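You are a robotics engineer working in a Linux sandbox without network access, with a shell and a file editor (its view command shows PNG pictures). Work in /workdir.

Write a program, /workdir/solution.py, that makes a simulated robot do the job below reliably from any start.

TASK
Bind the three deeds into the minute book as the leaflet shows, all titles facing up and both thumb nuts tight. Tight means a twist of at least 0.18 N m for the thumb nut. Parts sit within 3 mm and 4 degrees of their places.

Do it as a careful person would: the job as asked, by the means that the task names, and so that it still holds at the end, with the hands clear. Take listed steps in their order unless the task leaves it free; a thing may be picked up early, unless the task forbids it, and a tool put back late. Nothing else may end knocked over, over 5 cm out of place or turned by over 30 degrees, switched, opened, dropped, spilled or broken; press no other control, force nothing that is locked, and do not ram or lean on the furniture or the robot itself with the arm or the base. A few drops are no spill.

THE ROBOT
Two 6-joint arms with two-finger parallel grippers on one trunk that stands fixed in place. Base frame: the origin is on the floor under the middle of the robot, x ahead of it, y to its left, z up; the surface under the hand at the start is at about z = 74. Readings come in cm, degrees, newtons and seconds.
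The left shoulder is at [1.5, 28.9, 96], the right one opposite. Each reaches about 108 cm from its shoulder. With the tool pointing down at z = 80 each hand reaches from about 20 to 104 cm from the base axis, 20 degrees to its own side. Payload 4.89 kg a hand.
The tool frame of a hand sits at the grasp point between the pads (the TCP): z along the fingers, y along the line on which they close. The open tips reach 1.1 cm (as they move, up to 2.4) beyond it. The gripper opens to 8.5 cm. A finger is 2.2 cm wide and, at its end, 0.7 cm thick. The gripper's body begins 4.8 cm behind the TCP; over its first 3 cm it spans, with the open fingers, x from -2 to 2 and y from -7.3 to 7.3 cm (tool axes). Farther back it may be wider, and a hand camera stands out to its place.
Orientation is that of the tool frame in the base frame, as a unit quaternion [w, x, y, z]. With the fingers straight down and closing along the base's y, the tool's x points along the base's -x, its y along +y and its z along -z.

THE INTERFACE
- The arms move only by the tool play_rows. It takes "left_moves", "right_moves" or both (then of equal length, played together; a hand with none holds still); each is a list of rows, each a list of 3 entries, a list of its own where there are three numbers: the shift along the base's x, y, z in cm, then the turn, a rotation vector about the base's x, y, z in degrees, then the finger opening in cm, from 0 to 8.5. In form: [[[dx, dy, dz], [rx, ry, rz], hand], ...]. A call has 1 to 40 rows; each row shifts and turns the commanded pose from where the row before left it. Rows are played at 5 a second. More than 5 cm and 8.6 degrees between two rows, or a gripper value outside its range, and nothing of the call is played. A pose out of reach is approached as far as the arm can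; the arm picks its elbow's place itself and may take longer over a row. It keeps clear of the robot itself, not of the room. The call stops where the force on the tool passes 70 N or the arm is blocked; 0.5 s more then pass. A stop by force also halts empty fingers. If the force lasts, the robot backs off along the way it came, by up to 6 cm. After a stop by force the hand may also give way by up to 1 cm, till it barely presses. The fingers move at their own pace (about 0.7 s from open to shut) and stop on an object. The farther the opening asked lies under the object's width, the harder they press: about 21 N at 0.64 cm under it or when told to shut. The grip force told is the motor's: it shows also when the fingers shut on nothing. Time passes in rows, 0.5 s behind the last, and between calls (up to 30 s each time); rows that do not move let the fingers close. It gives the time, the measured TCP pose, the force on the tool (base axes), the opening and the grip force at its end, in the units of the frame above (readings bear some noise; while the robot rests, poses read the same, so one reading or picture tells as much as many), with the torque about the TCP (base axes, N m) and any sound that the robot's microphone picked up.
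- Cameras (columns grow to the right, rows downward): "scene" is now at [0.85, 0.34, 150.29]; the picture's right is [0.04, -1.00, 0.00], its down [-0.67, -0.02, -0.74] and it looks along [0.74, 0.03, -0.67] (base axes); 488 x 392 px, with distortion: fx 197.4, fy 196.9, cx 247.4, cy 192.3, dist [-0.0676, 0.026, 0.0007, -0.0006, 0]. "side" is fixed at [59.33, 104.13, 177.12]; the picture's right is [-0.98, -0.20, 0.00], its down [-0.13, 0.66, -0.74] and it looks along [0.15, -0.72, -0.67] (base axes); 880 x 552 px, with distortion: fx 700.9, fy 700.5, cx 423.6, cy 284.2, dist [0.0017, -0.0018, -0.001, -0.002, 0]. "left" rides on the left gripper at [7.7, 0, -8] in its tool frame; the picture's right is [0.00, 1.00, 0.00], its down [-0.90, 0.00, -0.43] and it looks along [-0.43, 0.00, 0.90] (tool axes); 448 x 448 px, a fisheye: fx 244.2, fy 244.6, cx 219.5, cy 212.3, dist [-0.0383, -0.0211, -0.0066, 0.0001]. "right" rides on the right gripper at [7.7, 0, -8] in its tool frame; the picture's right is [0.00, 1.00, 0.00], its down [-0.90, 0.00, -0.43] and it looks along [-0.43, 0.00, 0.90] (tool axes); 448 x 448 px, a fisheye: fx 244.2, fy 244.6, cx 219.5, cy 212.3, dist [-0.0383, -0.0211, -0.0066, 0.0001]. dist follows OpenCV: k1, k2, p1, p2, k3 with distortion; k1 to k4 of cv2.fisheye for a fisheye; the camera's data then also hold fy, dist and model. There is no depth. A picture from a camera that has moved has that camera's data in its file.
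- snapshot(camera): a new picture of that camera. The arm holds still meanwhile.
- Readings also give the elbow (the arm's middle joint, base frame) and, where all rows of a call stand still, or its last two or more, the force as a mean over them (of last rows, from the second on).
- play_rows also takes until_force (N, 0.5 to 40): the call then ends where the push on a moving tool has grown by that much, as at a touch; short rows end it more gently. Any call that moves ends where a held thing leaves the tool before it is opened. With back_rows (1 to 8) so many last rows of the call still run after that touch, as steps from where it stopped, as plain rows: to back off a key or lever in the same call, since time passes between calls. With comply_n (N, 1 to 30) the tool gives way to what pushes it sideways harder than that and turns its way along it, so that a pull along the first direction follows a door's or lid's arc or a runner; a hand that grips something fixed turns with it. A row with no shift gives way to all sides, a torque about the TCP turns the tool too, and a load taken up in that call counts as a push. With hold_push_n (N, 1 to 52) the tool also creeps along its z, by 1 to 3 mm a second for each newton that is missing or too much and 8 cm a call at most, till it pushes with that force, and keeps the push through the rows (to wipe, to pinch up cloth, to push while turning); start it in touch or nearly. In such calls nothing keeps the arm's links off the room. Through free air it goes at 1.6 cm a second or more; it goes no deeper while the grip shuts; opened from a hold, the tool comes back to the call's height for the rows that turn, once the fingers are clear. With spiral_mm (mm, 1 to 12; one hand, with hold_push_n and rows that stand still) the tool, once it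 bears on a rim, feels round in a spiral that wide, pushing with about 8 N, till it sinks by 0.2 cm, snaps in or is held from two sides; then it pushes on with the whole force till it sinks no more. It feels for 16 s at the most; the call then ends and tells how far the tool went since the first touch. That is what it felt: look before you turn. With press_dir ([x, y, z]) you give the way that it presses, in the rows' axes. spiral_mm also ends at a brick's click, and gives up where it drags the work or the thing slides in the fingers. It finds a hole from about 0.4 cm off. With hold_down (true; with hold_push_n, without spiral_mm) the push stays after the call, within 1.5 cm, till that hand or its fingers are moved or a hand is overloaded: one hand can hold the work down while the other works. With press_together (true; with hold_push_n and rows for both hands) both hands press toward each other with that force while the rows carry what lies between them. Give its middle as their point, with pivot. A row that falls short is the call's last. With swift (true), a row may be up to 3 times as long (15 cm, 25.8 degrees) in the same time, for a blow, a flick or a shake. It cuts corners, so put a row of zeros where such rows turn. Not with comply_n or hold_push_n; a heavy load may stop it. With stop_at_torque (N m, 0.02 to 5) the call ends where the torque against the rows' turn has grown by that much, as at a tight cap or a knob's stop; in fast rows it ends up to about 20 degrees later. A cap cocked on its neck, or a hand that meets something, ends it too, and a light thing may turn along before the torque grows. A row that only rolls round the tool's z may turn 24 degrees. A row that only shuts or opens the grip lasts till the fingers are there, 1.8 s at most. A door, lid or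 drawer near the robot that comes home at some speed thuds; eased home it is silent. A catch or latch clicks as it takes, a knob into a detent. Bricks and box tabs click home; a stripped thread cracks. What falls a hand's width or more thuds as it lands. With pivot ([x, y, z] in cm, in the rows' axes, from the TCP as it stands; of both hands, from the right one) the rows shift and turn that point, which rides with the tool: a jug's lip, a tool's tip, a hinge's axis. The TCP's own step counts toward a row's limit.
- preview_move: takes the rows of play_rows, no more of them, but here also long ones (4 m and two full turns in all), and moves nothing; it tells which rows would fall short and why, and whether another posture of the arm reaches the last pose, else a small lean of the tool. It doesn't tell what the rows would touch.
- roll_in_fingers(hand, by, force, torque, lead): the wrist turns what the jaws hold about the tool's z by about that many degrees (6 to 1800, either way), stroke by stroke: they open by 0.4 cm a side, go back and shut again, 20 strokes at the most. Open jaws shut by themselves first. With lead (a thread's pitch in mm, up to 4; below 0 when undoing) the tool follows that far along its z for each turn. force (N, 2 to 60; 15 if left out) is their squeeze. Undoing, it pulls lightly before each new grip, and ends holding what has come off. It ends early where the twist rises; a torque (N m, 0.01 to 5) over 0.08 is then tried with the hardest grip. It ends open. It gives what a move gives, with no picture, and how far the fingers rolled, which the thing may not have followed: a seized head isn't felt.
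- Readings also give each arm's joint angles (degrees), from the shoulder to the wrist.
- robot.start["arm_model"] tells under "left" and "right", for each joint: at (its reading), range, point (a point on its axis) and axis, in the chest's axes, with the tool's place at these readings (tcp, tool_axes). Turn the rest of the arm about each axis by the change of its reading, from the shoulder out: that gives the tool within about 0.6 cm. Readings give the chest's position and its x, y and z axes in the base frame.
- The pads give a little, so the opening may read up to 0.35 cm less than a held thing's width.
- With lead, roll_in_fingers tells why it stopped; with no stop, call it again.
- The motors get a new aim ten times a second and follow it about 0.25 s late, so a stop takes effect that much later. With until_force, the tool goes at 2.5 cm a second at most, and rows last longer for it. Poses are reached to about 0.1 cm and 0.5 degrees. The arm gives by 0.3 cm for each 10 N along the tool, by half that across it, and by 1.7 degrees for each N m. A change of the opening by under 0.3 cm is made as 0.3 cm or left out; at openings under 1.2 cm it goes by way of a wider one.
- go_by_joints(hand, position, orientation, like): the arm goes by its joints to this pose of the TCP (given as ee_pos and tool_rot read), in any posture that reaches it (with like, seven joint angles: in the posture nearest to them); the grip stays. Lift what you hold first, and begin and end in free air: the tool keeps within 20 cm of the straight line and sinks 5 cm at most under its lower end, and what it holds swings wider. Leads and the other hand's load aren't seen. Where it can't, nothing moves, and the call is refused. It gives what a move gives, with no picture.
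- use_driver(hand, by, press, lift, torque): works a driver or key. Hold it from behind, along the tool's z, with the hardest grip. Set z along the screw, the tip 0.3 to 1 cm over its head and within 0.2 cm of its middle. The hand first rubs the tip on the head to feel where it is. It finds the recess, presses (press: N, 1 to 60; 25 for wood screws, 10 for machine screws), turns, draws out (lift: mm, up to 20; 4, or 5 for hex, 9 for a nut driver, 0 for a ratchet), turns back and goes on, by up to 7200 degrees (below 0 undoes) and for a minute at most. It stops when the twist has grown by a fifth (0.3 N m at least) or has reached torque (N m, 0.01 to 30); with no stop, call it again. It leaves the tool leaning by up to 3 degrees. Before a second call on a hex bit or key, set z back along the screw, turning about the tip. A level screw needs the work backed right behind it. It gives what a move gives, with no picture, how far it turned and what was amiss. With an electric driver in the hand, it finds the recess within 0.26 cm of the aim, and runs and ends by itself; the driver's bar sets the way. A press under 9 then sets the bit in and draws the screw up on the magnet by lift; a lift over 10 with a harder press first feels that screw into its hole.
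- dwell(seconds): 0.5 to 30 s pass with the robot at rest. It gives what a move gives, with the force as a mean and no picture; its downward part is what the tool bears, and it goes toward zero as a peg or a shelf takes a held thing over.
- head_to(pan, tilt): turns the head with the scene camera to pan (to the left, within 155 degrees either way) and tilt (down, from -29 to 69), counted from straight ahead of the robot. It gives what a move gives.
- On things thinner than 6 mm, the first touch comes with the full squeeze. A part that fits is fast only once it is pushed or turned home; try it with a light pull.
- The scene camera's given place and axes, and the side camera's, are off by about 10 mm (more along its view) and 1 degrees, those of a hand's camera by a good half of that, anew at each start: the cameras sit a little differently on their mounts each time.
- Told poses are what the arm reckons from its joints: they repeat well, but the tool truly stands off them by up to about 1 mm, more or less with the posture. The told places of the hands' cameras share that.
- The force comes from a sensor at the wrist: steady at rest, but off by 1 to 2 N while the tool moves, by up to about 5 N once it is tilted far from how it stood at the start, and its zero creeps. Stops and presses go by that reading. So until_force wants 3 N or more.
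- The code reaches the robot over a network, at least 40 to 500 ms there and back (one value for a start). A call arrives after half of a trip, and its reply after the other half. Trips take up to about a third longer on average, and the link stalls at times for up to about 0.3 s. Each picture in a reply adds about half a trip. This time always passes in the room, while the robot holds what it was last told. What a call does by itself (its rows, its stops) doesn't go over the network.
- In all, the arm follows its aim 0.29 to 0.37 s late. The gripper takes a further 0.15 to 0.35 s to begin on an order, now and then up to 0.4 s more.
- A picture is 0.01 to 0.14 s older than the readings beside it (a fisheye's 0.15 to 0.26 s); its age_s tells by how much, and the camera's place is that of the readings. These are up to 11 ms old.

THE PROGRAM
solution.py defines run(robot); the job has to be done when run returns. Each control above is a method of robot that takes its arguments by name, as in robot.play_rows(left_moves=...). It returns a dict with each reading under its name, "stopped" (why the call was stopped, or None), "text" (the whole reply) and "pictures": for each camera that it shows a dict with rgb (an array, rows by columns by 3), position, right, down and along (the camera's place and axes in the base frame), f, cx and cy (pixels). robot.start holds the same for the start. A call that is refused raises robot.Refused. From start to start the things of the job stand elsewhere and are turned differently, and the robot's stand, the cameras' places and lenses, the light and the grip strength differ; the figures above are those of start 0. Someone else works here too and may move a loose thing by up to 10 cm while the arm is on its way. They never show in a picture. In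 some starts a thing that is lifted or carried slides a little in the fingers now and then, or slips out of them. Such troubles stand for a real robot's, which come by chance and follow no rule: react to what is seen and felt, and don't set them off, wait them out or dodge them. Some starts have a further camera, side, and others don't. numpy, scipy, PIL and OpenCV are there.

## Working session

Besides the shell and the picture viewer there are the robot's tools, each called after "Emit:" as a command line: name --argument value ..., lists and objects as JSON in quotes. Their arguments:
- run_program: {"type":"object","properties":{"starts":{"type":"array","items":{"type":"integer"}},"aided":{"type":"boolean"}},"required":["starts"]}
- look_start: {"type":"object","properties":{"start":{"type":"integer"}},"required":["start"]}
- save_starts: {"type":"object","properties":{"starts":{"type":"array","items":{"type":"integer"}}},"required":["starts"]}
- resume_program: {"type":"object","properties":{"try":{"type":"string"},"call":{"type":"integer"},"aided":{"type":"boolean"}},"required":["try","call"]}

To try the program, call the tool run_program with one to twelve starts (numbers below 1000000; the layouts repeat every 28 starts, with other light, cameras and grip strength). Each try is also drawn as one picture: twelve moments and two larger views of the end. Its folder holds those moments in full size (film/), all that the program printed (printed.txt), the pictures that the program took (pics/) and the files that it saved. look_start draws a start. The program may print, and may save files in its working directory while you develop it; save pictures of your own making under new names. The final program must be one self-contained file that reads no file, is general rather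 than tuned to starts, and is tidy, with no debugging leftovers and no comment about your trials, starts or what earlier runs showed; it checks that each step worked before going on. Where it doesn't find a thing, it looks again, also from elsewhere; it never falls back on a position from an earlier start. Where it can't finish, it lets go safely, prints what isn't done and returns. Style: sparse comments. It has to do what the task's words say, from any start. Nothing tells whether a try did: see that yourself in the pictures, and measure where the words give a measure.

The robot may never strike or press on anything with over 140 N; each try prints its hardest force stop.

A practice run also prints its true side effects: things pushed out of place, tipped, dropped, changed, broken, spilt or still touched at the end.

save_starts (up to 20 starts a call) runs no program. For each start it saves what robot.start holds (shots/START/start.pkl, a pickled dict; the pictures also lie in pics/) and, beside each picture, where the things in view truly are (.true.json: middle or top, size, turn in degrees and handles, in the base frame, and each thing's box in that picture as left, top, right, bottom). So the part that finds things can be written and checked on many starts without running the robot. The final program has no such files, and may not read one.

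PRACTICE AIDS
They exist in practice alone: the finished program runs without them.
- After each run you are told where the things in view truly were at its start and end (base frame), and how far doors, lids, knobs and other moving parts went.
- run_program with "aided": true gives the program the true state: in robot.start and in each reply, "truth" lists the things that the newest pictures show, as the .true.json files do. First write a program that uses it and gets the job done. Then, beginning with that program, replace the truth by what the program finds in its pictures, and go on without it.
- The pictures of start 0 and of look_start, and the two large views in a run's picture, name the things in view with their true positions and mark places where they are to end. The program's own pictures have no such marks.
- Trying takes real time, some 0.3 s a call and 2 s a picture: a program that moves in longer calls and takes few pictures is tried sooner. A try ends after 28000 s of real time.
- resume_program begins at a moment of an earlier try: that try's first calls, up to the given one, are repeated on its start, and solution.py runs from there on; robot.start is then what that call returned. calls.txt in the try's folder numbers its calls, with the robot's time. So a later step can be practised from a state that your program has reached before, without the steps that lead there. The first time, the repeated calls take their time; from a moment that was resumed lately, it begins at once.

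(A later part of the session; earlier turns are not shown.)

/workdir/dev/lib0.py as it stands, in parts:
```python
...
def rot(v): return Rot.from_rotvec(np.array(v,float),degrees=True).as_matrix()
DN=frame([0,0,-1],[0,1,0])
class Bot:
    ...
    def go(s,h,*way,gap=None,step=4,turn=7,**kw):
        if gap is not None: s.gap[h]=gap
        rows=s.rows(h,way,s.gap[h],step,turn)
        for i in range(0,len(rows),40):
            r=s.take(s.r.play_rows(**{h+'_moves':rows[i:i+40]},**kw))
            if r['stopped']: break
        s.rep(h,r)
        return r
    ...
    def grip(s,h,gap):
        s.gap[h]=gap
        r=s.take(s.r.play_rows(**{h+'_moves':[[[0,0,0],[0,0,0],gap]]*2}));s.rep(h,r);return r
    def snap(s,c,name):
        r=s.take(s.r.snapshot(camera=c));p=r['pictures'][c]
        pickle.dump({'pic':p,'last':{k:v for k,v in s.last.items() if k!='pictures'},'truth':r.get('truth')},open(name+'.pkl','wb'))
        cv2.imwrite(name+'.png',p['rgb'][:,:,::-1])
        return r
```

View /workdir/runs/003_start0/film.png

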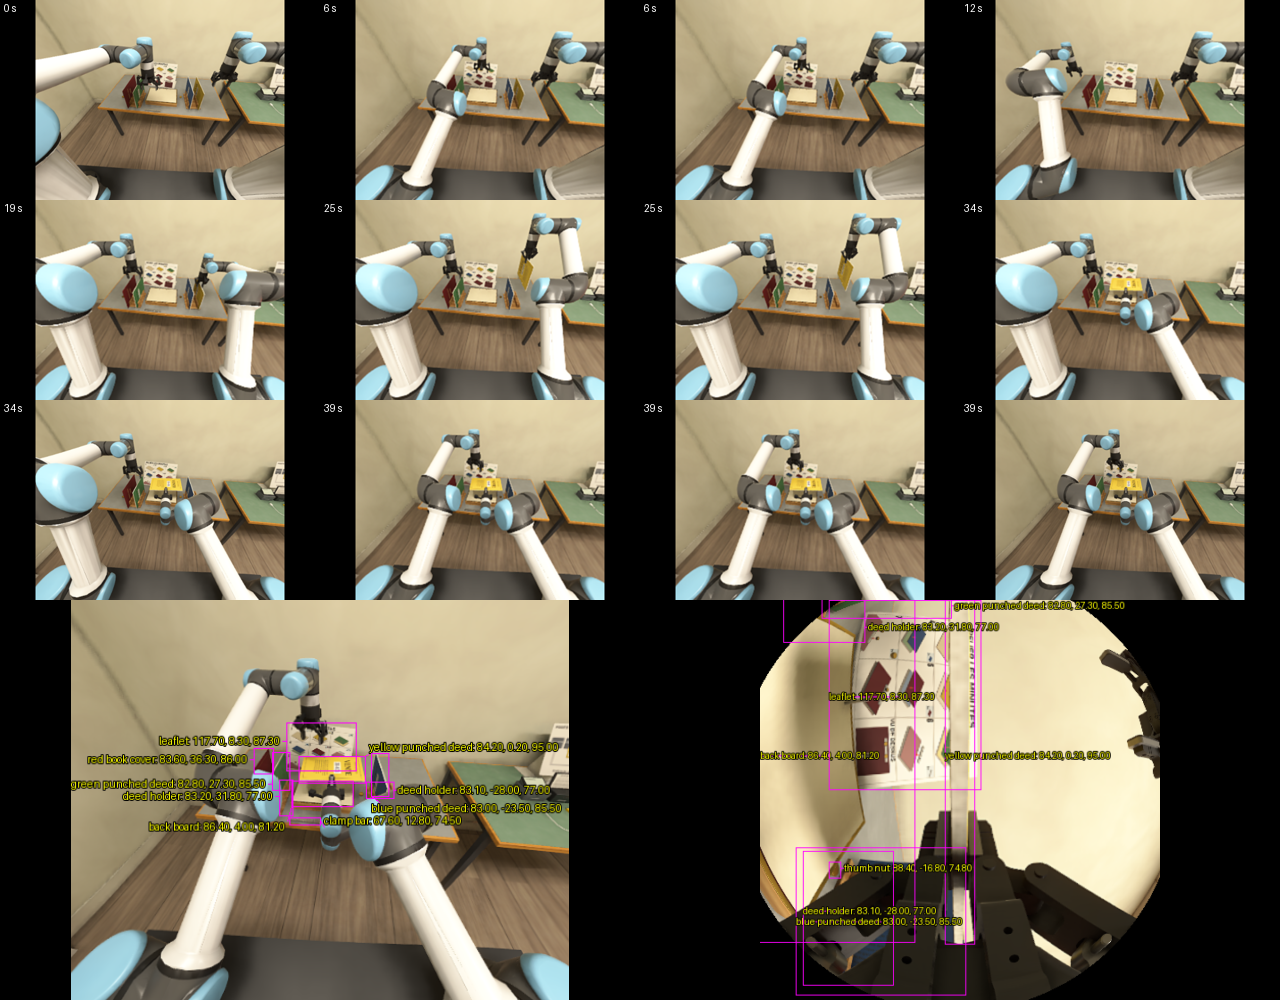

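```bash
cd /workdir; cat > dev/mont.py <<'EOF'
import sys,cv2,numpy as np
# mont.py out cols scale files...
out,cols,sc=sys.argv[1],int(sys.argv[2]),float(sys.argv[3])
ims=[]
for f in sys.argv[4:]:
    crop=None
    if ':' in f: f,c=f.split(':');crop=list(map(int,c.split(',')))
    im=cv2.imread(f)
    if im is None: print('missing',f);continue
    if crop: im=im[crop[1]:crop[3],crop[0]:crop[2]]
    im=cv2.resize(im,None,fx=sc,fy=sc,interpolation=cv2.INTER_CUBIC if sc>1 else cv2.INTER_AREA)
    p=f.split('/')
    cv2.putText(im,(p[1]+' ' if p[0]=='runs' else '')+p[-1][:-4],(3,14),0,0.45,(255,0,255),1)
    ims.append(im)
H=max(i.shape[0] for i in ims);W=max(i.shape[1] for i in ims)
rows=-(-len(ims)//cols)
M=np.zeros((rows*H,cols*W,3),np.uint8)
for k,i in enumerate(ims): M[k//cols*H:k//cols*H+i.shape[0],k%cols*W:k%cols*W+i.shape[1]]=i
cv2.imwrite(out,M)
EOF
R=runs/003_start0; python3 dev/mont.py w/a.png 3 1.3 $R/a1.png $R/a2.png $R/b9.png $R/b1.png $R/b3.png $R/b6.png; python3 dev/mont.py w/b.png 2 3 $R/b9.png:100,80,380,340 $R/b7.png:200,80,480,340
```

```text
(no output)
```

View /workdir/w/a.png

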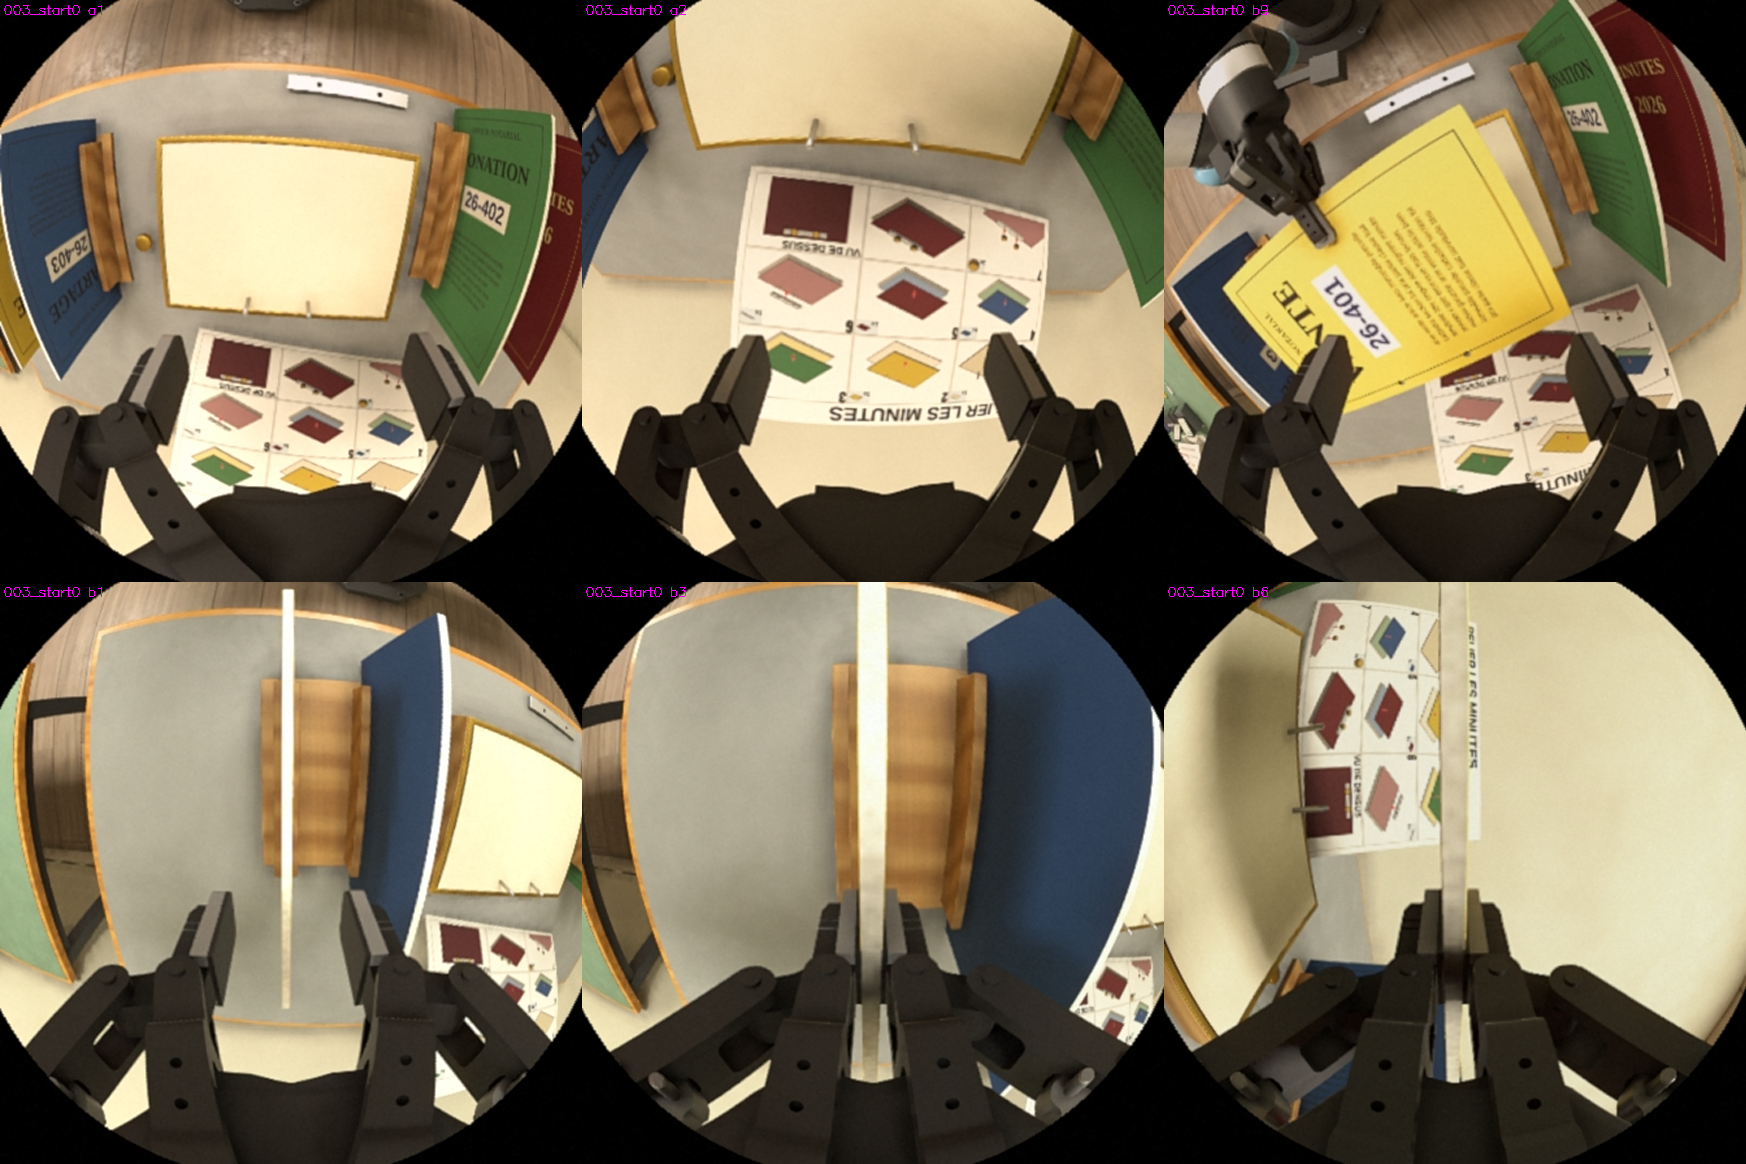

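View /workdir/w/b.png

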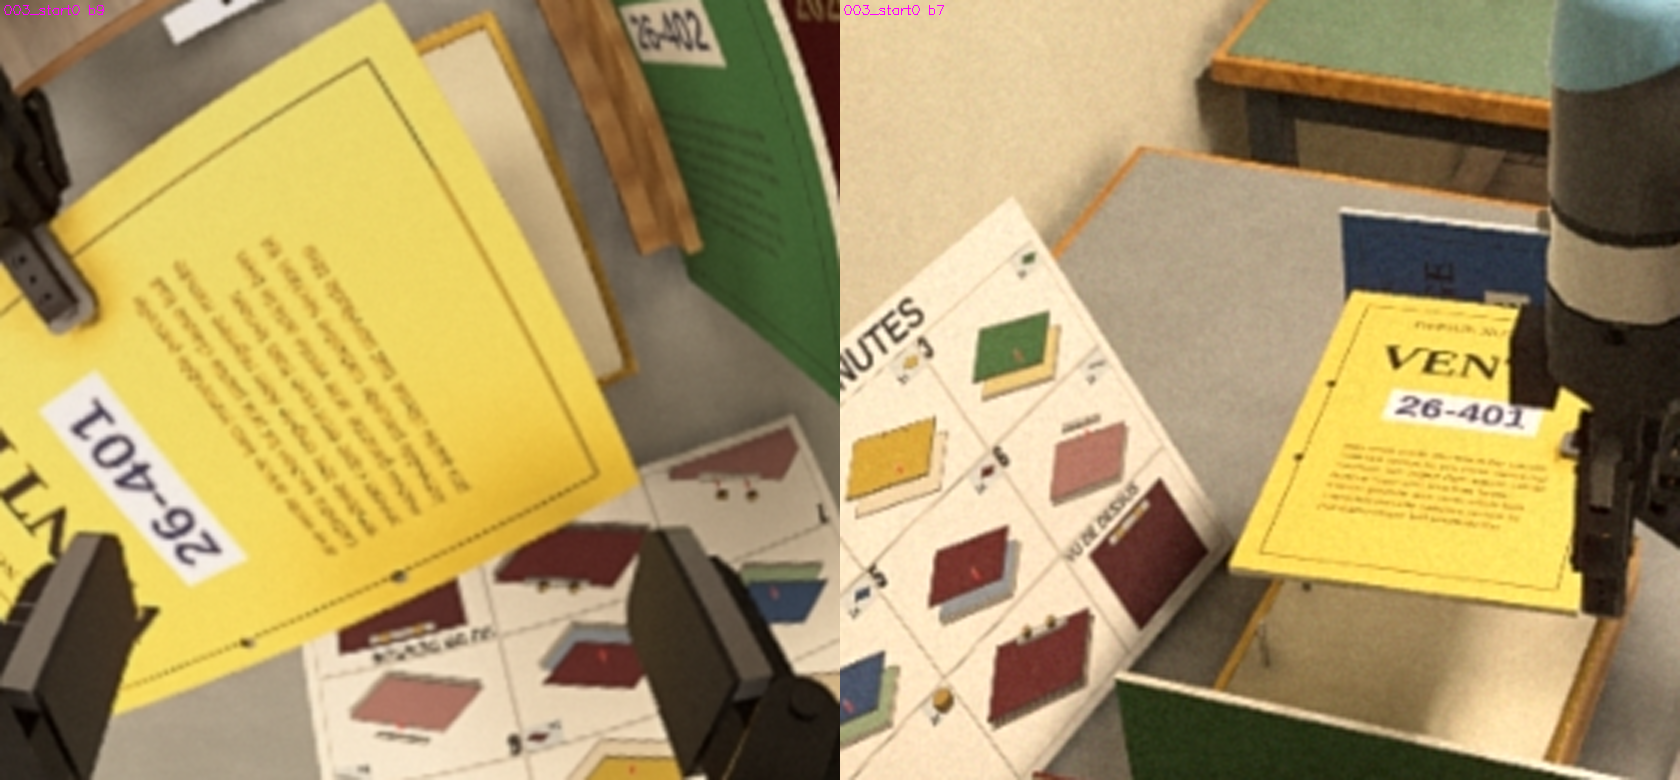

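```bash
cd /workdir; cat >> dev/lib0.py <<'EOF'
CAM=np.array([7.7,0,-8.]);CAX=np.array([[0,1,0],[-.9026,0,-.4305],[-.4305,0,.9026]]).T
def campose(eye,target,down):
    z=np.array(target,float)-eye;z/=np.linalg.norm(z);y=np.array(down,float);y=y-z*(y@z);y/=np.linalg.norm(y)
    T=np.c_[np.cross(y,z),y,z]@CAX.T
    T=Rot.from_matrix(T).as_matrix()
    return np.array(eye)-T@CAM,T
EOF
cat > dev/e2.py <<'EOF'
def run(robot):
    b=Bot(robot)
    px,py=88.8,28.8
    b.go('left',([75,29,105],DN))
    b.go('left',campose([88,29,106],[108,29,88],[0,0,1]));b.snap('left','a1')
    b.go('left',([px-1,py,90],DN),([px-1,py,85.5],DN));b.snap('left','a2')
    T=rot([0,-50,0])@DN
    b.go('left',([px,py,92],DN),([px+1,py,90],T));b.snap('left','a3')
    T=rot([0,0,150])@DN
    b.go('left',([px-5,py,104],DN),([px-5,py,104],T))
    T=rot([0,-20,0])@T
    b.go('left',([px-3,py,87],T));b.snap('left','a4')
    b.go('left',([px-5,py,104],T),([px-5,py,104],rot([0,0,75])@DN),([63.9,30.1,100],DN),([64.9,30.1,78],DN));b.snap('left','a5')
    b.go('left',([58.2,20.3,80],DN),([58.2,20.3,77],DN));b.snap('left','a6')
    b.go('left',([58.2,20.3,76.6],DN),gap=3.5);b.snap('left','a7')
    b.grip('left',0);b.snap('left','a8')
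    b.go('left',([58.2,20.3,100],DN));b.snap('left','a9')
    b.go('left',([58.2,15,105],rot([-80,0,0])@DN));b.snap('left','a10')
    b.go('right',campose([58.2,0,105],[58.2,15,105],[0,0,-1]) if 0 else ([58.2,9,105],rot([45,0,0])@rot([0,0,90])@DN));b.snap('right','b1')
    b.go('left',([58.2,12,106],rot([-110,0,0])@DN));b.snap('right','b2')
    b.go('left',([58.2,14,105],rot([-20,0,0])@DN));b.snap('right','b3')
    b.go('right',([54,-14,105],DN))
    b.go('left',([58.2,20.3,100],DN),([58.2,20.3,76.7],DN));b.grip('left',4)
    b.go('left',([58.2,20.3,95],DN),([px,py,95],DN),gap=0)
    r=b.go('left',([px,py,83.5],DN));r=b.go('left',([px,py,80],DN),until_force=4,step=.3);print(r['text']);b.snap('left','a11')
    b.go('left',([px,py,83.5],DN))
    r=b.go('left',([px,py+6,83.5],DN),until_force=15,step=.3);print(r['text']);b.snap('left','a12')
    b.go('left',([px,py,90],DN))
    b.snap('scene','c')
    for k,v in b.truth.items(): print(k,v[-1])
EOF
cat dev/lib0.py dev/e2.py > solution.py
```

```text
(no output)
```

Emit:
run_program --starts '[2]' --aided true

```text
start 2: the program ran to its end; ended at 68 s after 40 calls; force stops 0; side effects: none; picture: runs/004_start2/film.png
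truly, at the start (base frame, cm): yellow punched deed middle [75.4, -2.9, 85.5], turned -5.0 degrees; green punched deed middle [81.1, 58.4, 85.5], turned 177.0 degrees; blue punched deed middle [76.2, 6.1, 85.5], turned -5.0 degrees; red book cover middle [81.5, 67.4, 86.0], turned 177.0 degrees; clamp bar middle [63.9, 30.1, 74.5], turned -86.0 degrees; thumb nut middle [73.7, 48.6, 74.8], turned -57.0 degrees; thumb nut middle [58.2, 20.3, 74.8], turned -66.0 degrees; deed holder middle [75.8, 1.6, 77.0], turned -95.0 degrees; back board middle [79.5, 28.6, 81.2], turned -89.0 degrees
truly, at the end (base frame, cm): yellow punched deed middle [75.4, -2.9, 85.5], turned -5.0 degrees; green punched deed middle [81.1, 58.4, 85.5], turned 177.0 degrees; blue punched deed middle [76.2, 6.1, 85.5], turned -5.0 degrees; red book cover middle [81.5, 67.4, 86.0], turned 177.0 degrees; clamp bar middle [63.9, 30.1, 74.5], turned -86.0 degrees; thumb nut middle [73.7, 48.6, 74.8], turned -57.0 degrees; thumb nut middle [58.2, 20.3, 74.8], turned -65.0 degrees; back board middle [79.5, 28.7, 81.2], turned -89.0 degrees; leaflet middle [113.3, 34.9, 87.3], turned -95.0 degrees; deed holder middle [75.8, 1.6, 77.0], turned -95.0 degrees; deed holder middle [81.3, 62.9, 77.0], turned -93.0 degrees
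ded pose now lies on the row's line, as far along as the tool got []
time: 66.3
left_ee_pos: [88.71, 31.29, 83.52]
left_tool_rot: [0.001, -0.001, 1.0, -0.001]
left_contact_force: [-0.2, -2.8, -0.7]
left_torque: [0.03, -0.05, 0.01]
left_finger_gap: 0.0
left_grip_force: 29.7
left_joint angles: [-1.9, 55.6, 0.0, 52.7, 108.4, 89.8, -1.8]
left_elbow: [41.08, 42.51, 120.01]
right_ee_pos: [54.09, -13.92, 105.0]
right_tool_rot: [0.002, -0.001, 1.0, 0.001]
right_contact_force: [-0.5, -0.4, 0.2]
right_torque: [0.07, -0.08, -0.01]
right_finger_gap: 8.53
right_grip_force: 0.0
right_joint angles: [16.3, 7.8, 0.0, 95.4, 103.4, 90.0, 16.2]
right_elbow: [11.41, -39.7, 138.1]
left joints allow a turn about the tool's z of: [170.0, -170.0]
chest position: [0.02, -0.0, 96.0]
chest axes: [[1.0, 0.0002, 0.0], [-0.0002, 1.0, 0.0001], [0.0, -0.0001, 1.0]]
head pan, tilt: [21.2, 43.4]
stopped in row 13 (left hand): the force on the tool changed by as much as was asked; the commanded pose now lies on the row's line, as far along as the tool got
t=67.6 left [88.88 28.9  89.95] z [-0.     0.006 -1.   ] F [0.2, 0.0, -0.1] M [0.01, 0.04, -0.01] gap 0.0 30.4 None []
yellow punched deed {'name': 'yellow punched deed', 'centre': [75.4, -2.9, 85.5], 'size': [29.7, 21.0, 0.6], 'yaw': -5.0, 'tilt': 90, 'foot_top_z': [75.0, 96.0]}
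green punched deed {'name': 'green punched deed', 'centre': [81.1, 58.4, 85.5], 'size': [29.7, 21.0, 0.6], 'yaw': 177.0, 'tilt': 90, 'foot_top_z': [75.0, 96.0]}
blue punched deed {'name': 'blue punched deed', 'centre': [76.2, 6.1, 85.5], 'size': [29.7, 21.0, 0.6], 'yaw': -5.0, 'tilt': 90, 'foot_top_z': [75.0, 96.0]}
red book cover {'name': 'red book cover', 'centre': [81.5, 67.4, 86.0], 'size': [30.7, 22.0, 0.4], 'yaw': 177.0, 'tilt': 90, 'foot_top_z': [75.0, 97.0]}
clamp bar {'name': 'clamp bar', 'centre': [63.9, 30.1, 74.5], 'size': [16.0, 2.0, 1.0], 'yaw': -86.0, 'tilt': 0, 'foot_top_z': [74.0, 75.0]}
thumb nut {'name': 'thumb nut', 'centre': [58.2, 20.3, 74.8], 'size': [2.5, 2.5, 1.6], 'yaw': -65.0, 'tilt': 0, 'foot_top_z': [74.0, 75.6]}
deed holder {'name': 'deed holder', 'centre': [81.3, 62.9, 77.0], 'size': [15.0, 24.0, 6.0], 'yaw': -93.0, 'tilt': 0, 'foot_top_z': [74.0, 80.0]}
back board {'name': 'back board', 'centre': [79.5, 28.7, 81.2], 'size': [30.7, 22.0, 4.4], 'yaw': -89.0, 'tilt': 0, 'foot_top_z': [79.0, 83.4]}
leaflet {'name': 'leaflet', 'centre': [113.3, 34.9, 87.3], 'size': [42.0, 19.3, 26.5], 'yaw': -95.0, 'tilt': 0, 'foot_top_z': [74.0, 100.5]}
```

Emit:
save_starts --starts '[40,46,47,48,53,63,67,68,74,75,76,81,57]'

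```text
shots/40: start.pkl, pics/000_scene.true.json, pics/000_right.true.json, pics/000_left.true.json, pics/000_side.true.json
shots/46: start.pkl, pics/000_scene.true.json, pics/000_right.true.json, pics/000_left.true.json, pics/000_side.true.json
shots/47: start.pkl, pics/000_scene.true.json, pics/000_right.true.json, pics/000_left.true.json, pics/000_side.true.json
shots/48: start.pkl, pics/000_scene.true.json, pics/000_right.true.json, pics/000_left.true.json, pics/000_side.true.json
shots/53: start.pkl, pics/000_scene.true.json, pics/000_right.true.json, pics/000_left.true.json, pics/000_side.true.json
shots/63: start.pkl, pics/000_scene.true.json, pics/000_right.true.json, pics/000_left.true.json, pics/000_side.true.json
shots/67: start.pkl, pics/000_scene.true.json, pics/000_right.true.json, pics/000_left.true.json, pics/000_side.true.json
shots/68: start.pkl, pics/000_scene.true.json, pics/000_right.true.json, pics/000_left.true.json, pics/000_side.true.json
shots/74: start.pkl, pics/000_scene.true.json, pics/000_right.true.json, pics/000_left.true.json, pics/000_side.true.json
shots/75: start.pkl, pics/000_scene.true.json, pics/000_right.true.json, pics/000_left.true.json, pics/000_side.true.json
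shots/76: start.pkl, pics/000_scene.true.json, pics/000_right.true.json, pics/000_left.true.json, pics/000_side.true.json
shots/81: start.pkl, pics/000_scene.true.json, pics/000_right.true.json, pics/000_left.true.json, pics/000_side.true.json
shots/57: start.pkl, pics/000_scene.true.json, pics/000_right.true.json, pics/000_left.true.json, pics/000_side.true.json
```

```bash
cd /workdir; R=runs/004_start2; grep -E "^t=|stopped" $R/printed.txt; python3 dev/mont.py w/a.png 3 1.3 $R/a1.png $R/a2.png $R/a3.png $R/a4.png $R/a5.png $R/a6.png;  python3 dev/mont.py w/b.png 3 1.3 $R/a7.png $R/a8.png $R/a11.png $R/b1.png $R/b2.png $R/b3.png
```

```text
t=2.2 left [ 74.95  29.03 104.99] z [-0.002  0.    -1.   ] F [-0.7, -0.3, 0.0] M [0.04, -0.11, 0.01] gap 8.53 0.2 None []
t=4.2 left [ 98.11  28.95 101.51] z [ 0.381  0.    -0.925] F [0.1, -0.3, 0.0] M [0.03, 0.07, 0.03] gap 8.53 0.0 None []
t=6.3 left [87.86 28.83 85.52] z [ 0.004  0.004 -1.   ] F [0.4, 0.0, 0.1] M [-0.01, 0.07, 0.02] gap 8.53 0.0 None []
t=9.3 left [89.72 28.83 90.01] z [ 0.767 -0.008 -0.642] F [-0.8, -1.3, 1.8] M [0.1, 0.23, 0.16] gap 8.53 0.1 None []
t=16.2 left [ 83.82  28.83 104.01] z [-0.003 -0.005 -1.   ] F [0.0, -0.1, 0.2] M [0.06, 0.0, -0.02] gap 8.53 0.0 None []
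t=18.1 left [85.86 28.79 87.03] z [ 0.342 -0.004 -0.94 ] F [-0.2, -0.3, 1.2] M [0.03, 0.08, 0.03] gap 8.53 0.1 None []
t=25.8 left [64.9  30.08 77.97] z [ 0.    -0.006 -1.   ] F [0.6, 0.2, 0.2] M [0.0, 0.09, 0.02] gap 8.53 0.0 None []
t=27.8 left [58.22 20.29 77.04] z [ 0.     0.004 -1.   ] F [0.0, 0.3, 0.7] M [-0.03, 0.0, 0.01] gap 8.53 0.0 None []
t=29.6 left [58.17 20.3  76.6 ] z [ 0.002 -0.006 -1.   ] F [-0.3, 0.0, 0.2] M [0.01, -0.05, 0.03] gap 3.45 0.1 None []
t=31.4 left [58.17 20.29 76.61] z [ 0.004 -0.006 -1.   ] F [0.2, -0.1, 0.6] M [0.01, 0.03, 0.03] gap 2.48 39.4 None []
t=33.6 left [ 58.24  20.29 100.01] z [-0.004 -0.    -1.   ] F [0.0, 0.2, -0.7] M [-0.01, 0.0, -0.01] gap 2.48 39.8 None []
t=37.1 left [ 58.26  15.01 104.99] z [ 0.002 -0.984 -0.176] F [-1.6, -1.3, -1.4] M [-0.09, -0.01, 0.17] gap 2.48 40.2 None []
t=41.1 right [ 58.25   8.99 104.96] z [ 0.002  0.707 -0.707] F [0.3, 1.5, -0.2] M [-0.12, 0.03, 0.04] gap 8.53 0.1 None []
t=43.1 left [ 58.18  12.05 106.02] z [-0.003 -0.941  0.339] F [-1.8, -1.7, -0.8] M [-0.1, 0.15, 0.2] gap 2.48 40.0 None []
t=46.8 left [ 58.21  14.   104.98] z [ 0.001 -0.343 -0.939] F [-0.4, -0.2, -0.9] M [0.02, -0.05, 0.01] gap 2.48 39.6 None []
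t=50.8 right [ 54.1  -13.94 105.  ] z [ 0.004  0.004 -1.   ] F [-0.1, 0.3, 0.3] M [-0.04, 0.01, 0.0] gap 8.53 0.0 None []
t=53.3 left [58.18 20.28 76.74] z [ 0.004  0.    -1.   ] F [0.4, 0.2, -0.1] M [-0.01, 0.05, 0.02] gap 2.48 40.1 None []
t=54.9 left [58.17 20.29 76.7 ] z [ 0.004  0.    -1.   ] F [0.0, 0.1, 0.6] M [-0.01, 0.0, 0.02] gap 4.05 0.0 None []
t=58.3 left [88.73 28.74 95.  ] z [-0.004 -0.004 -1.   ] F [0.1, -0.1, 0.3] M [-0.01, 0.01, -0.02] gap 0.0 29.9 None []
t=59.7 left [88.92 28.84 83.53] z [ 0.002  0.    -1.   ] F [0.3, 0.1, 0.4] M [0.0, 0.01, 0.03] gap 0.0 29.4 None []
t=62.0 left [88.82 28.82 81.78] z [ 0.004  0.    -1.   ] F [-0.2, -0.2, 1.2] M [0.04, -0.06, 0.03] gap 0.0 29.8 stopped in row 8 (left hand): the force on the tool changed by as much as was asked; the commanded pose now lies on the row's line, as far along as the tool got []
stopped in row 8 (left hand): the force on the tool changed by as much as was asked; the commanded pose now lies on the row's line, as far along as the tool got
t=63.1 left [88.73 28.77 83.52] z [-0.006 -0.004 -1.   ] F [0.2, 0.2, 0.5] M [-0.02, 0.03, -0.02] gap 0.0 29.7 None []
t=66.3 left [88.71 31.29 83.52] z [ 0.002 -0.002 -1.   ] F [-0.2, -2.8, -0.7] M [0.03, -0.05, 0.01] gap 0.0 29.7 stopped in row 13 (left hand): the force on the tool changed by as much as was asked; the commanded pose now lies on the row's line, as far along as the tool got []
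stopped in row 13 (left hand): the force on the tool changed by as much as was asked; the commanded pose now lies on the row's line, as far along as the tool got
t=67.6 left [88.88 28.9  89.95] z [-0.     0.006 -1.   ] F [0.2, 0.0, -0.1] M [0.01, 0.04, -0.01] gap 0.0 30.4 None []
```

View /workdir/w/a.png

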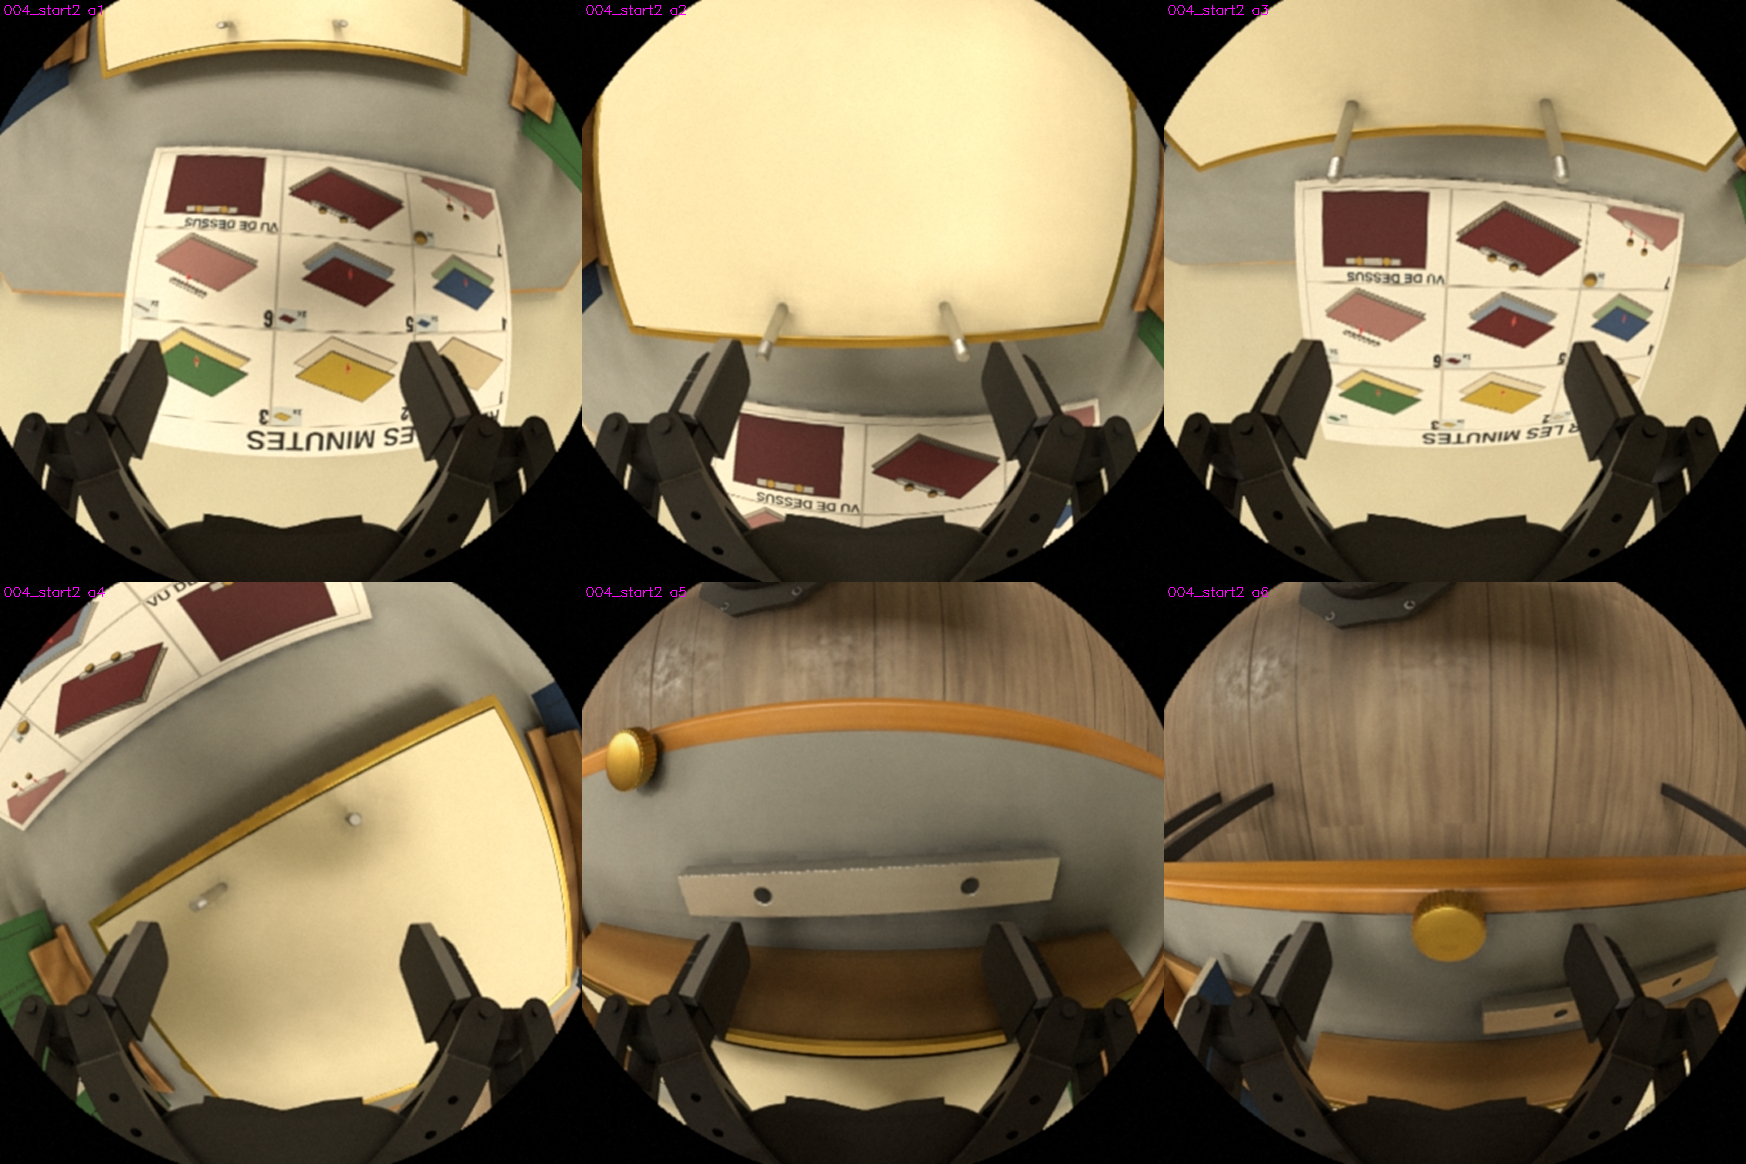

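View /workdir/w/b.png

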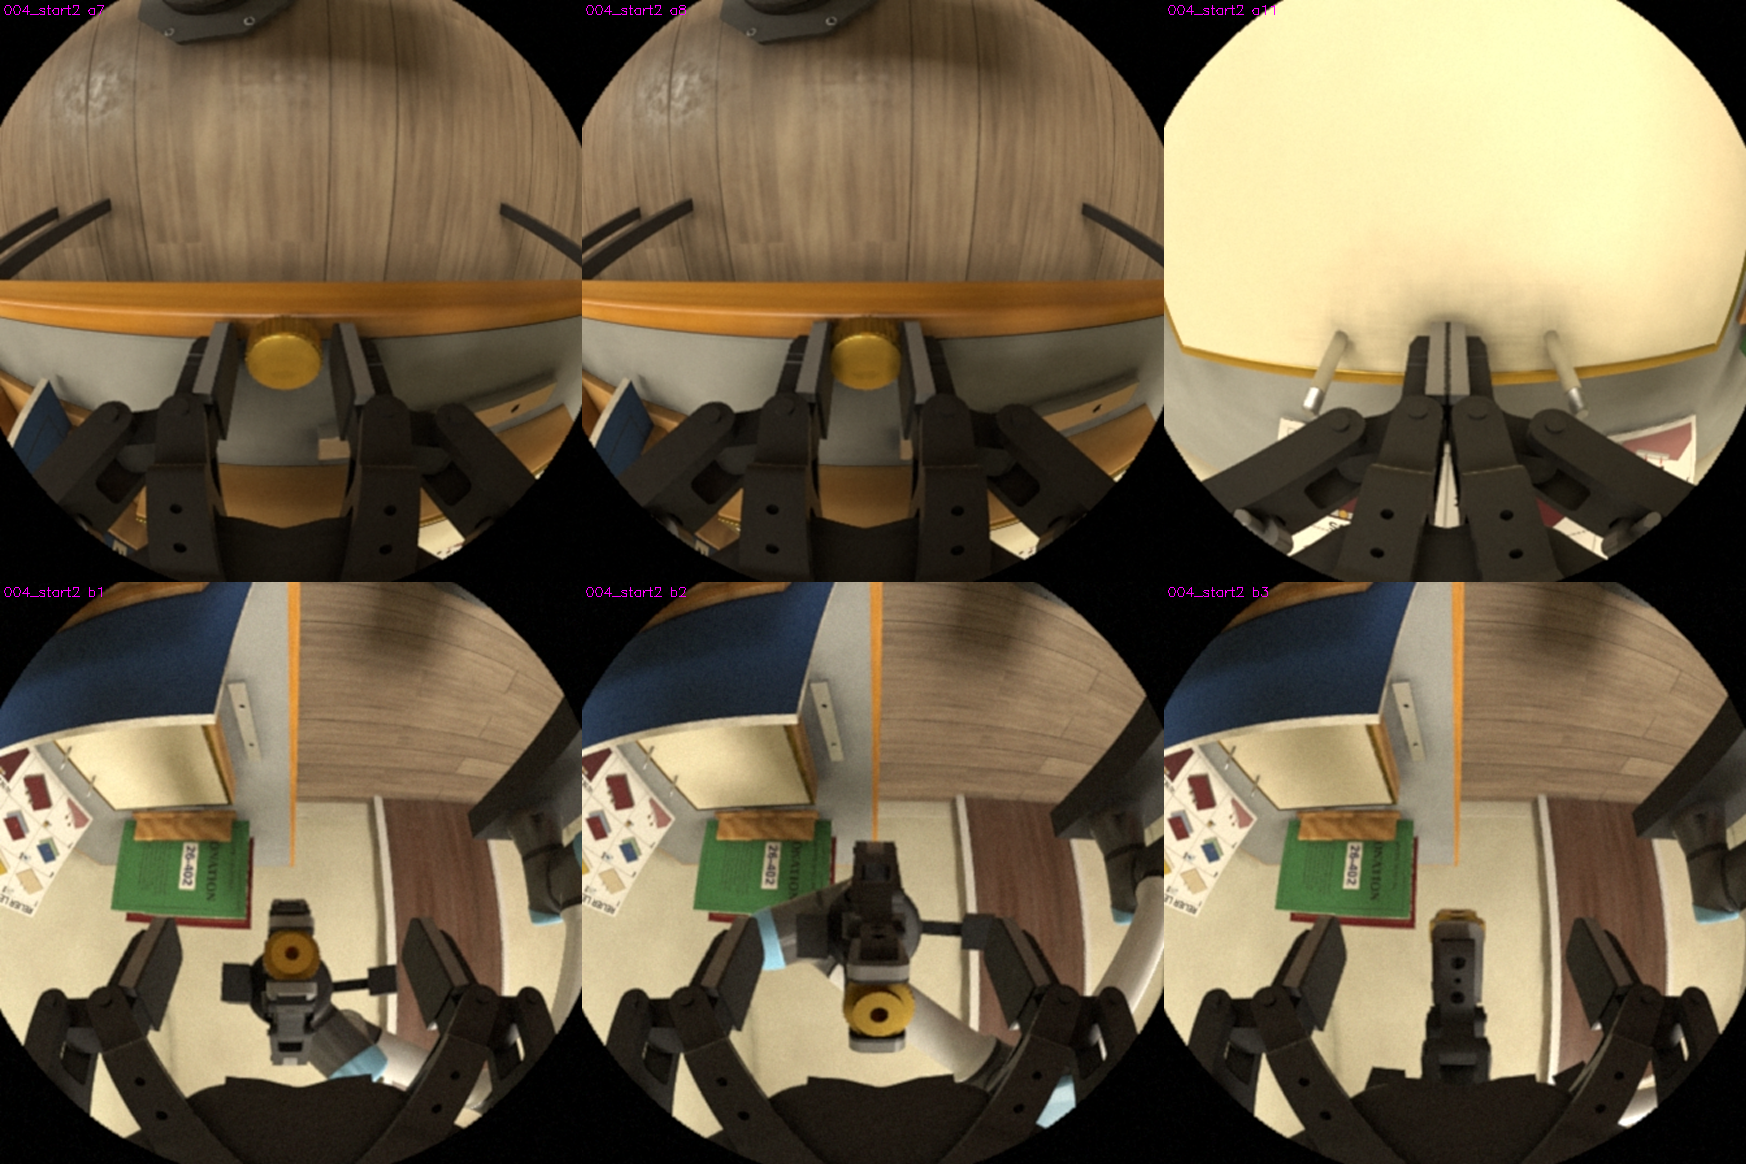

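```bash
cd /workdir; R=runs/004_start2; python3 dev/mont.py w/a.png 4 5 $R/a3.png:100,65,180,150 $R/a3.png:260,65,340,150 $R/a2.png:255,210,335,295 $R/a4.png:230,140,310,225 $R/a5.png:0,95,80,180 $R/a6.png:180,220,260,305 $R/b2.png:190,285,270,370 $R/a5.png:100,195,180,280 $R/a1.png:0,0,0,0 2>/dev/null || python3 dev/mont.py w/a.png 4 5 $R/a3.png:100,65,180,150 $R/a3.png:260,65,340,150 $R/a2.png:255,210,335,295 $R/a4.png:230,140,310,225 $R/a5.png:0,95,80,180 $R/a6.png:180,220,260,305 $R/b2.png:190,285,270,370 $R/a5.png:100,195,180,280; python3 -c "
import cv2
im=cv2.imread('$R/a1.png')[105:360,80:410][::-1,::-1]
cv2.imwrite('w/b.png',cv2.resize(im,None,fx=4,fy=4,interpolation=cv2.INTER_CUBIC))
"; python3 -c "
import json,glob
for L in range(28):
    th={}
    for s in (L,L+28,L+56):
      for f in glob.glob(f'shots/{s}/pics/*.true.json'):
        for t in json.load(open(f))['things']:
            if t['name'] in('back board','thumb nut'): th[(t['name'],tuple(t['centre']))]=t['yaw']
    print(L,sorted(th.items()))
"
```

```text
0 [(('back board', (86.4, 4.0, 81.2)), -95.0), (('thumb nut', (86.3, 48.9, 74.8)), -99.0), (('thumb nut', (88.4, -16.8, 74.8)), 90.0)]
1 [(('back board', (83.2, 19.9, 81.2)), -89.0), (('thumb nut', (71.5, 39.9, 74.8)), 42.0), (('thumb nut', (91.0, 1.9, 74.8)), 10.0)]
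2 [(('back board', (79.5, 28.6, 81.2)), -89.0), (('thumb nut', (58.2, 20.3, 74.8)), -66.0), (('thumb nut', (73.7, 48.6, 74.8)), -57.0)]
3 [(('back board', (83.1, 16.4, 81.2)), -92.0), (('thumb nut', (63.7, -0.2, 74.8)), 150.0), (('thumb nut', (68.8, 38.7, 74.8)), -128.0)]
4 [(('back board', (81.3, 6.2, 81.2)), -95.0), (('thumb nut', (66.8, -12.1, 74.8)), 152.0), (('thumb nut', (72.3, 27.5, 74.8)), -111.0)]
5 [(('back board', (88.9, 24.2, 81.2)), -86.0), (('thumb nut', (67.3, 50.2, 74.8)), -144.0), (('thumb nut', (89.6, 4.0, 74.8)), 20.0)]
6 [(('back board', (85.3, 16.3, 81.2)), -95.0), (('thumb nut', (70.7, 31.2, 74.8)), 92.0), (('thumb nut', (83.5, -5.2, 74.8)), -78.0)]
7 [(('back board', (86.5, 20.2, 81.2)), -95.0), (('thumb nut', (68.4, 8.2, 74.8)), -100.0), (('thumb nut', (95.4, 63.7, 74.8)), -44.0)]
8 [(('back board', (79.0, 29.4, 81.2)), -87.0), (('thumb nut', (61.0, 50.8, 74.8)), 14.0), (('thumb nut', (67.9, -0.7, 74.8)), -16.0)]
9 [(('back board', (84.1, 25.1, 81.2)), -91.0), (('thumb nut', (66.7, 6.6, 74.8)), 17.0), (('thumb nut', (88.6, 4.4, 74.8)), 20.0), (('thumb nut', (88.6, 4.5, 74.8)), 20.0)]
10 [(('back board', (83.4, 23.6, 81.2)), -89.0), (('thumb nut', (66.1, 34.6, 74.8)), -37.0), (('thumb nut', (87.2, 4.0, 74.8)), -78.0)]
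11 [(('back board', (87.2, 13.1, 81.2)), -93.0), (('thumb nut', (75.5, -7.3, 74.8)), 3.0), (('thumb nut', (83.5, 33.9, 74.8)), 72.0)]
12 [(('back board', (84.2, 1.9, 81.2)), -97.0), (('thumb nut', (66.5, -4.3, 74.8)), 148.0), (('thumb nut', (69.3, 25.8, 74.8)), 93.0)]
13 [(('back board', (82.2, 23.6, 81.2)), -92.0), (('thumb nut', (63.3, 9.5, 74.8)), 43.0), (('thumb nut', (73.7, 43.8, 74.8)), 101.0)]
14 [(('back board', (79.2, 19.7, 81.2)), -84.0), (('thumb nut', (58.2, 45.7, 74.8)), 16.0), (('thumb nut', (75.0, -26.9, 74.8)), 167.0)]
15 [(('back board', (82.8, 12.1, 81.2)), -89.0), (('thumb nut', (65.1, -3.7, 74.8)), -122.0), (('thumb nut', (86.1, -6.9, 74.8)), -106.0)]
16 [(('back board', (89.5, 17.2, 81.2)), -94.0), (('thumb nut', (70.0, 2.4, 74.8)), -180.0), (('thumb nut', (75.5, 34.6, 74.8)), 161.0)]
17 [(('back board', (82.5, 3.8, 81.2)), -94.0), (('thumb nut', (66.0, -4.2, 74.8)), -107.0), (('thumb nut', (66.4, 11.0, 74.8)), 140.0)]
18 [(('back board', (86.9, 25.0, 81.2)), -87.0), (('thumb nut', (85.0, 3.6, 74.8)), 84.0), (('thumb nut', (93.2, 46.0, 74.8)), -63.0)]
19 [(('thumb nut', (61.4, 37.3, 74.8)), -175.0), (('thumb nut', (64.5, 13.3, 74.8)), 42.0)]
20 [(('back board', (82.8, 23.9, 81.2)), -91.0), (('thumb nut', (66.8, 45.0, 74.8)), -85.0), (('thumb nut', (79.5, -20.3, 74.8)), 151.0)]
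21 [(('back board', (81.1, 17.8, 81.2)), -84.0), (('thumb nut', (63.3, 35.3, 74.8)), -79.0), (('thumb nut', (65.2, -3.3, 74.8)), -50.0)]
22 [(('back board', (87.9, 15.9, 81.2)), -95.0), (('thumb nut', (66.8, 5.8, 74.8)), -41.0), (('thumb nut', (71.6, 38.3, 74.8)), 90.0)]
23 [(('back board', (83.6, 17.7, 81.2)), -91.0), (('thumb nut', (71.6, 38.7, 74.8)), 83.0), (('thumb nut', (84.2, -4.0, 74.8)), -79.0)]
24 [(('back board', (85.3, 11.6, 81.2)), -90.0), (('thumb nut', (72.5, 31.2, 74.8)), 101.0), (('thumb nut', (91.4, -34.6, 74.8)), 110.0)]
25 [(('back board', (83.5, 1.6, 81.2)), -96.0), (('thumb nut', (79.2, 22.6, 74.8)), -27.0), (('thumb nut', (79.2, 22.7, 74.8)), -27.0), (('thumb nut', (80.5, -17.4, 74.8)), -160.0)]
26 [(('back board', (82.3, 5.5, 81.2)), -96.0), (('thumb nut', (63.5, -5.4, 74.8)), 174.0), (('thumb nut', (89.2, 25.5, 74.8)), -80.0)]
27 [(('back board', (86.7, 14.2, 81.2)), -89.0), (('thumb nut', (67.3, 3.2, 74.8)), -59.0), (('thumb nut', (67.3, 12.1, 74.8)), -91.0)]
```

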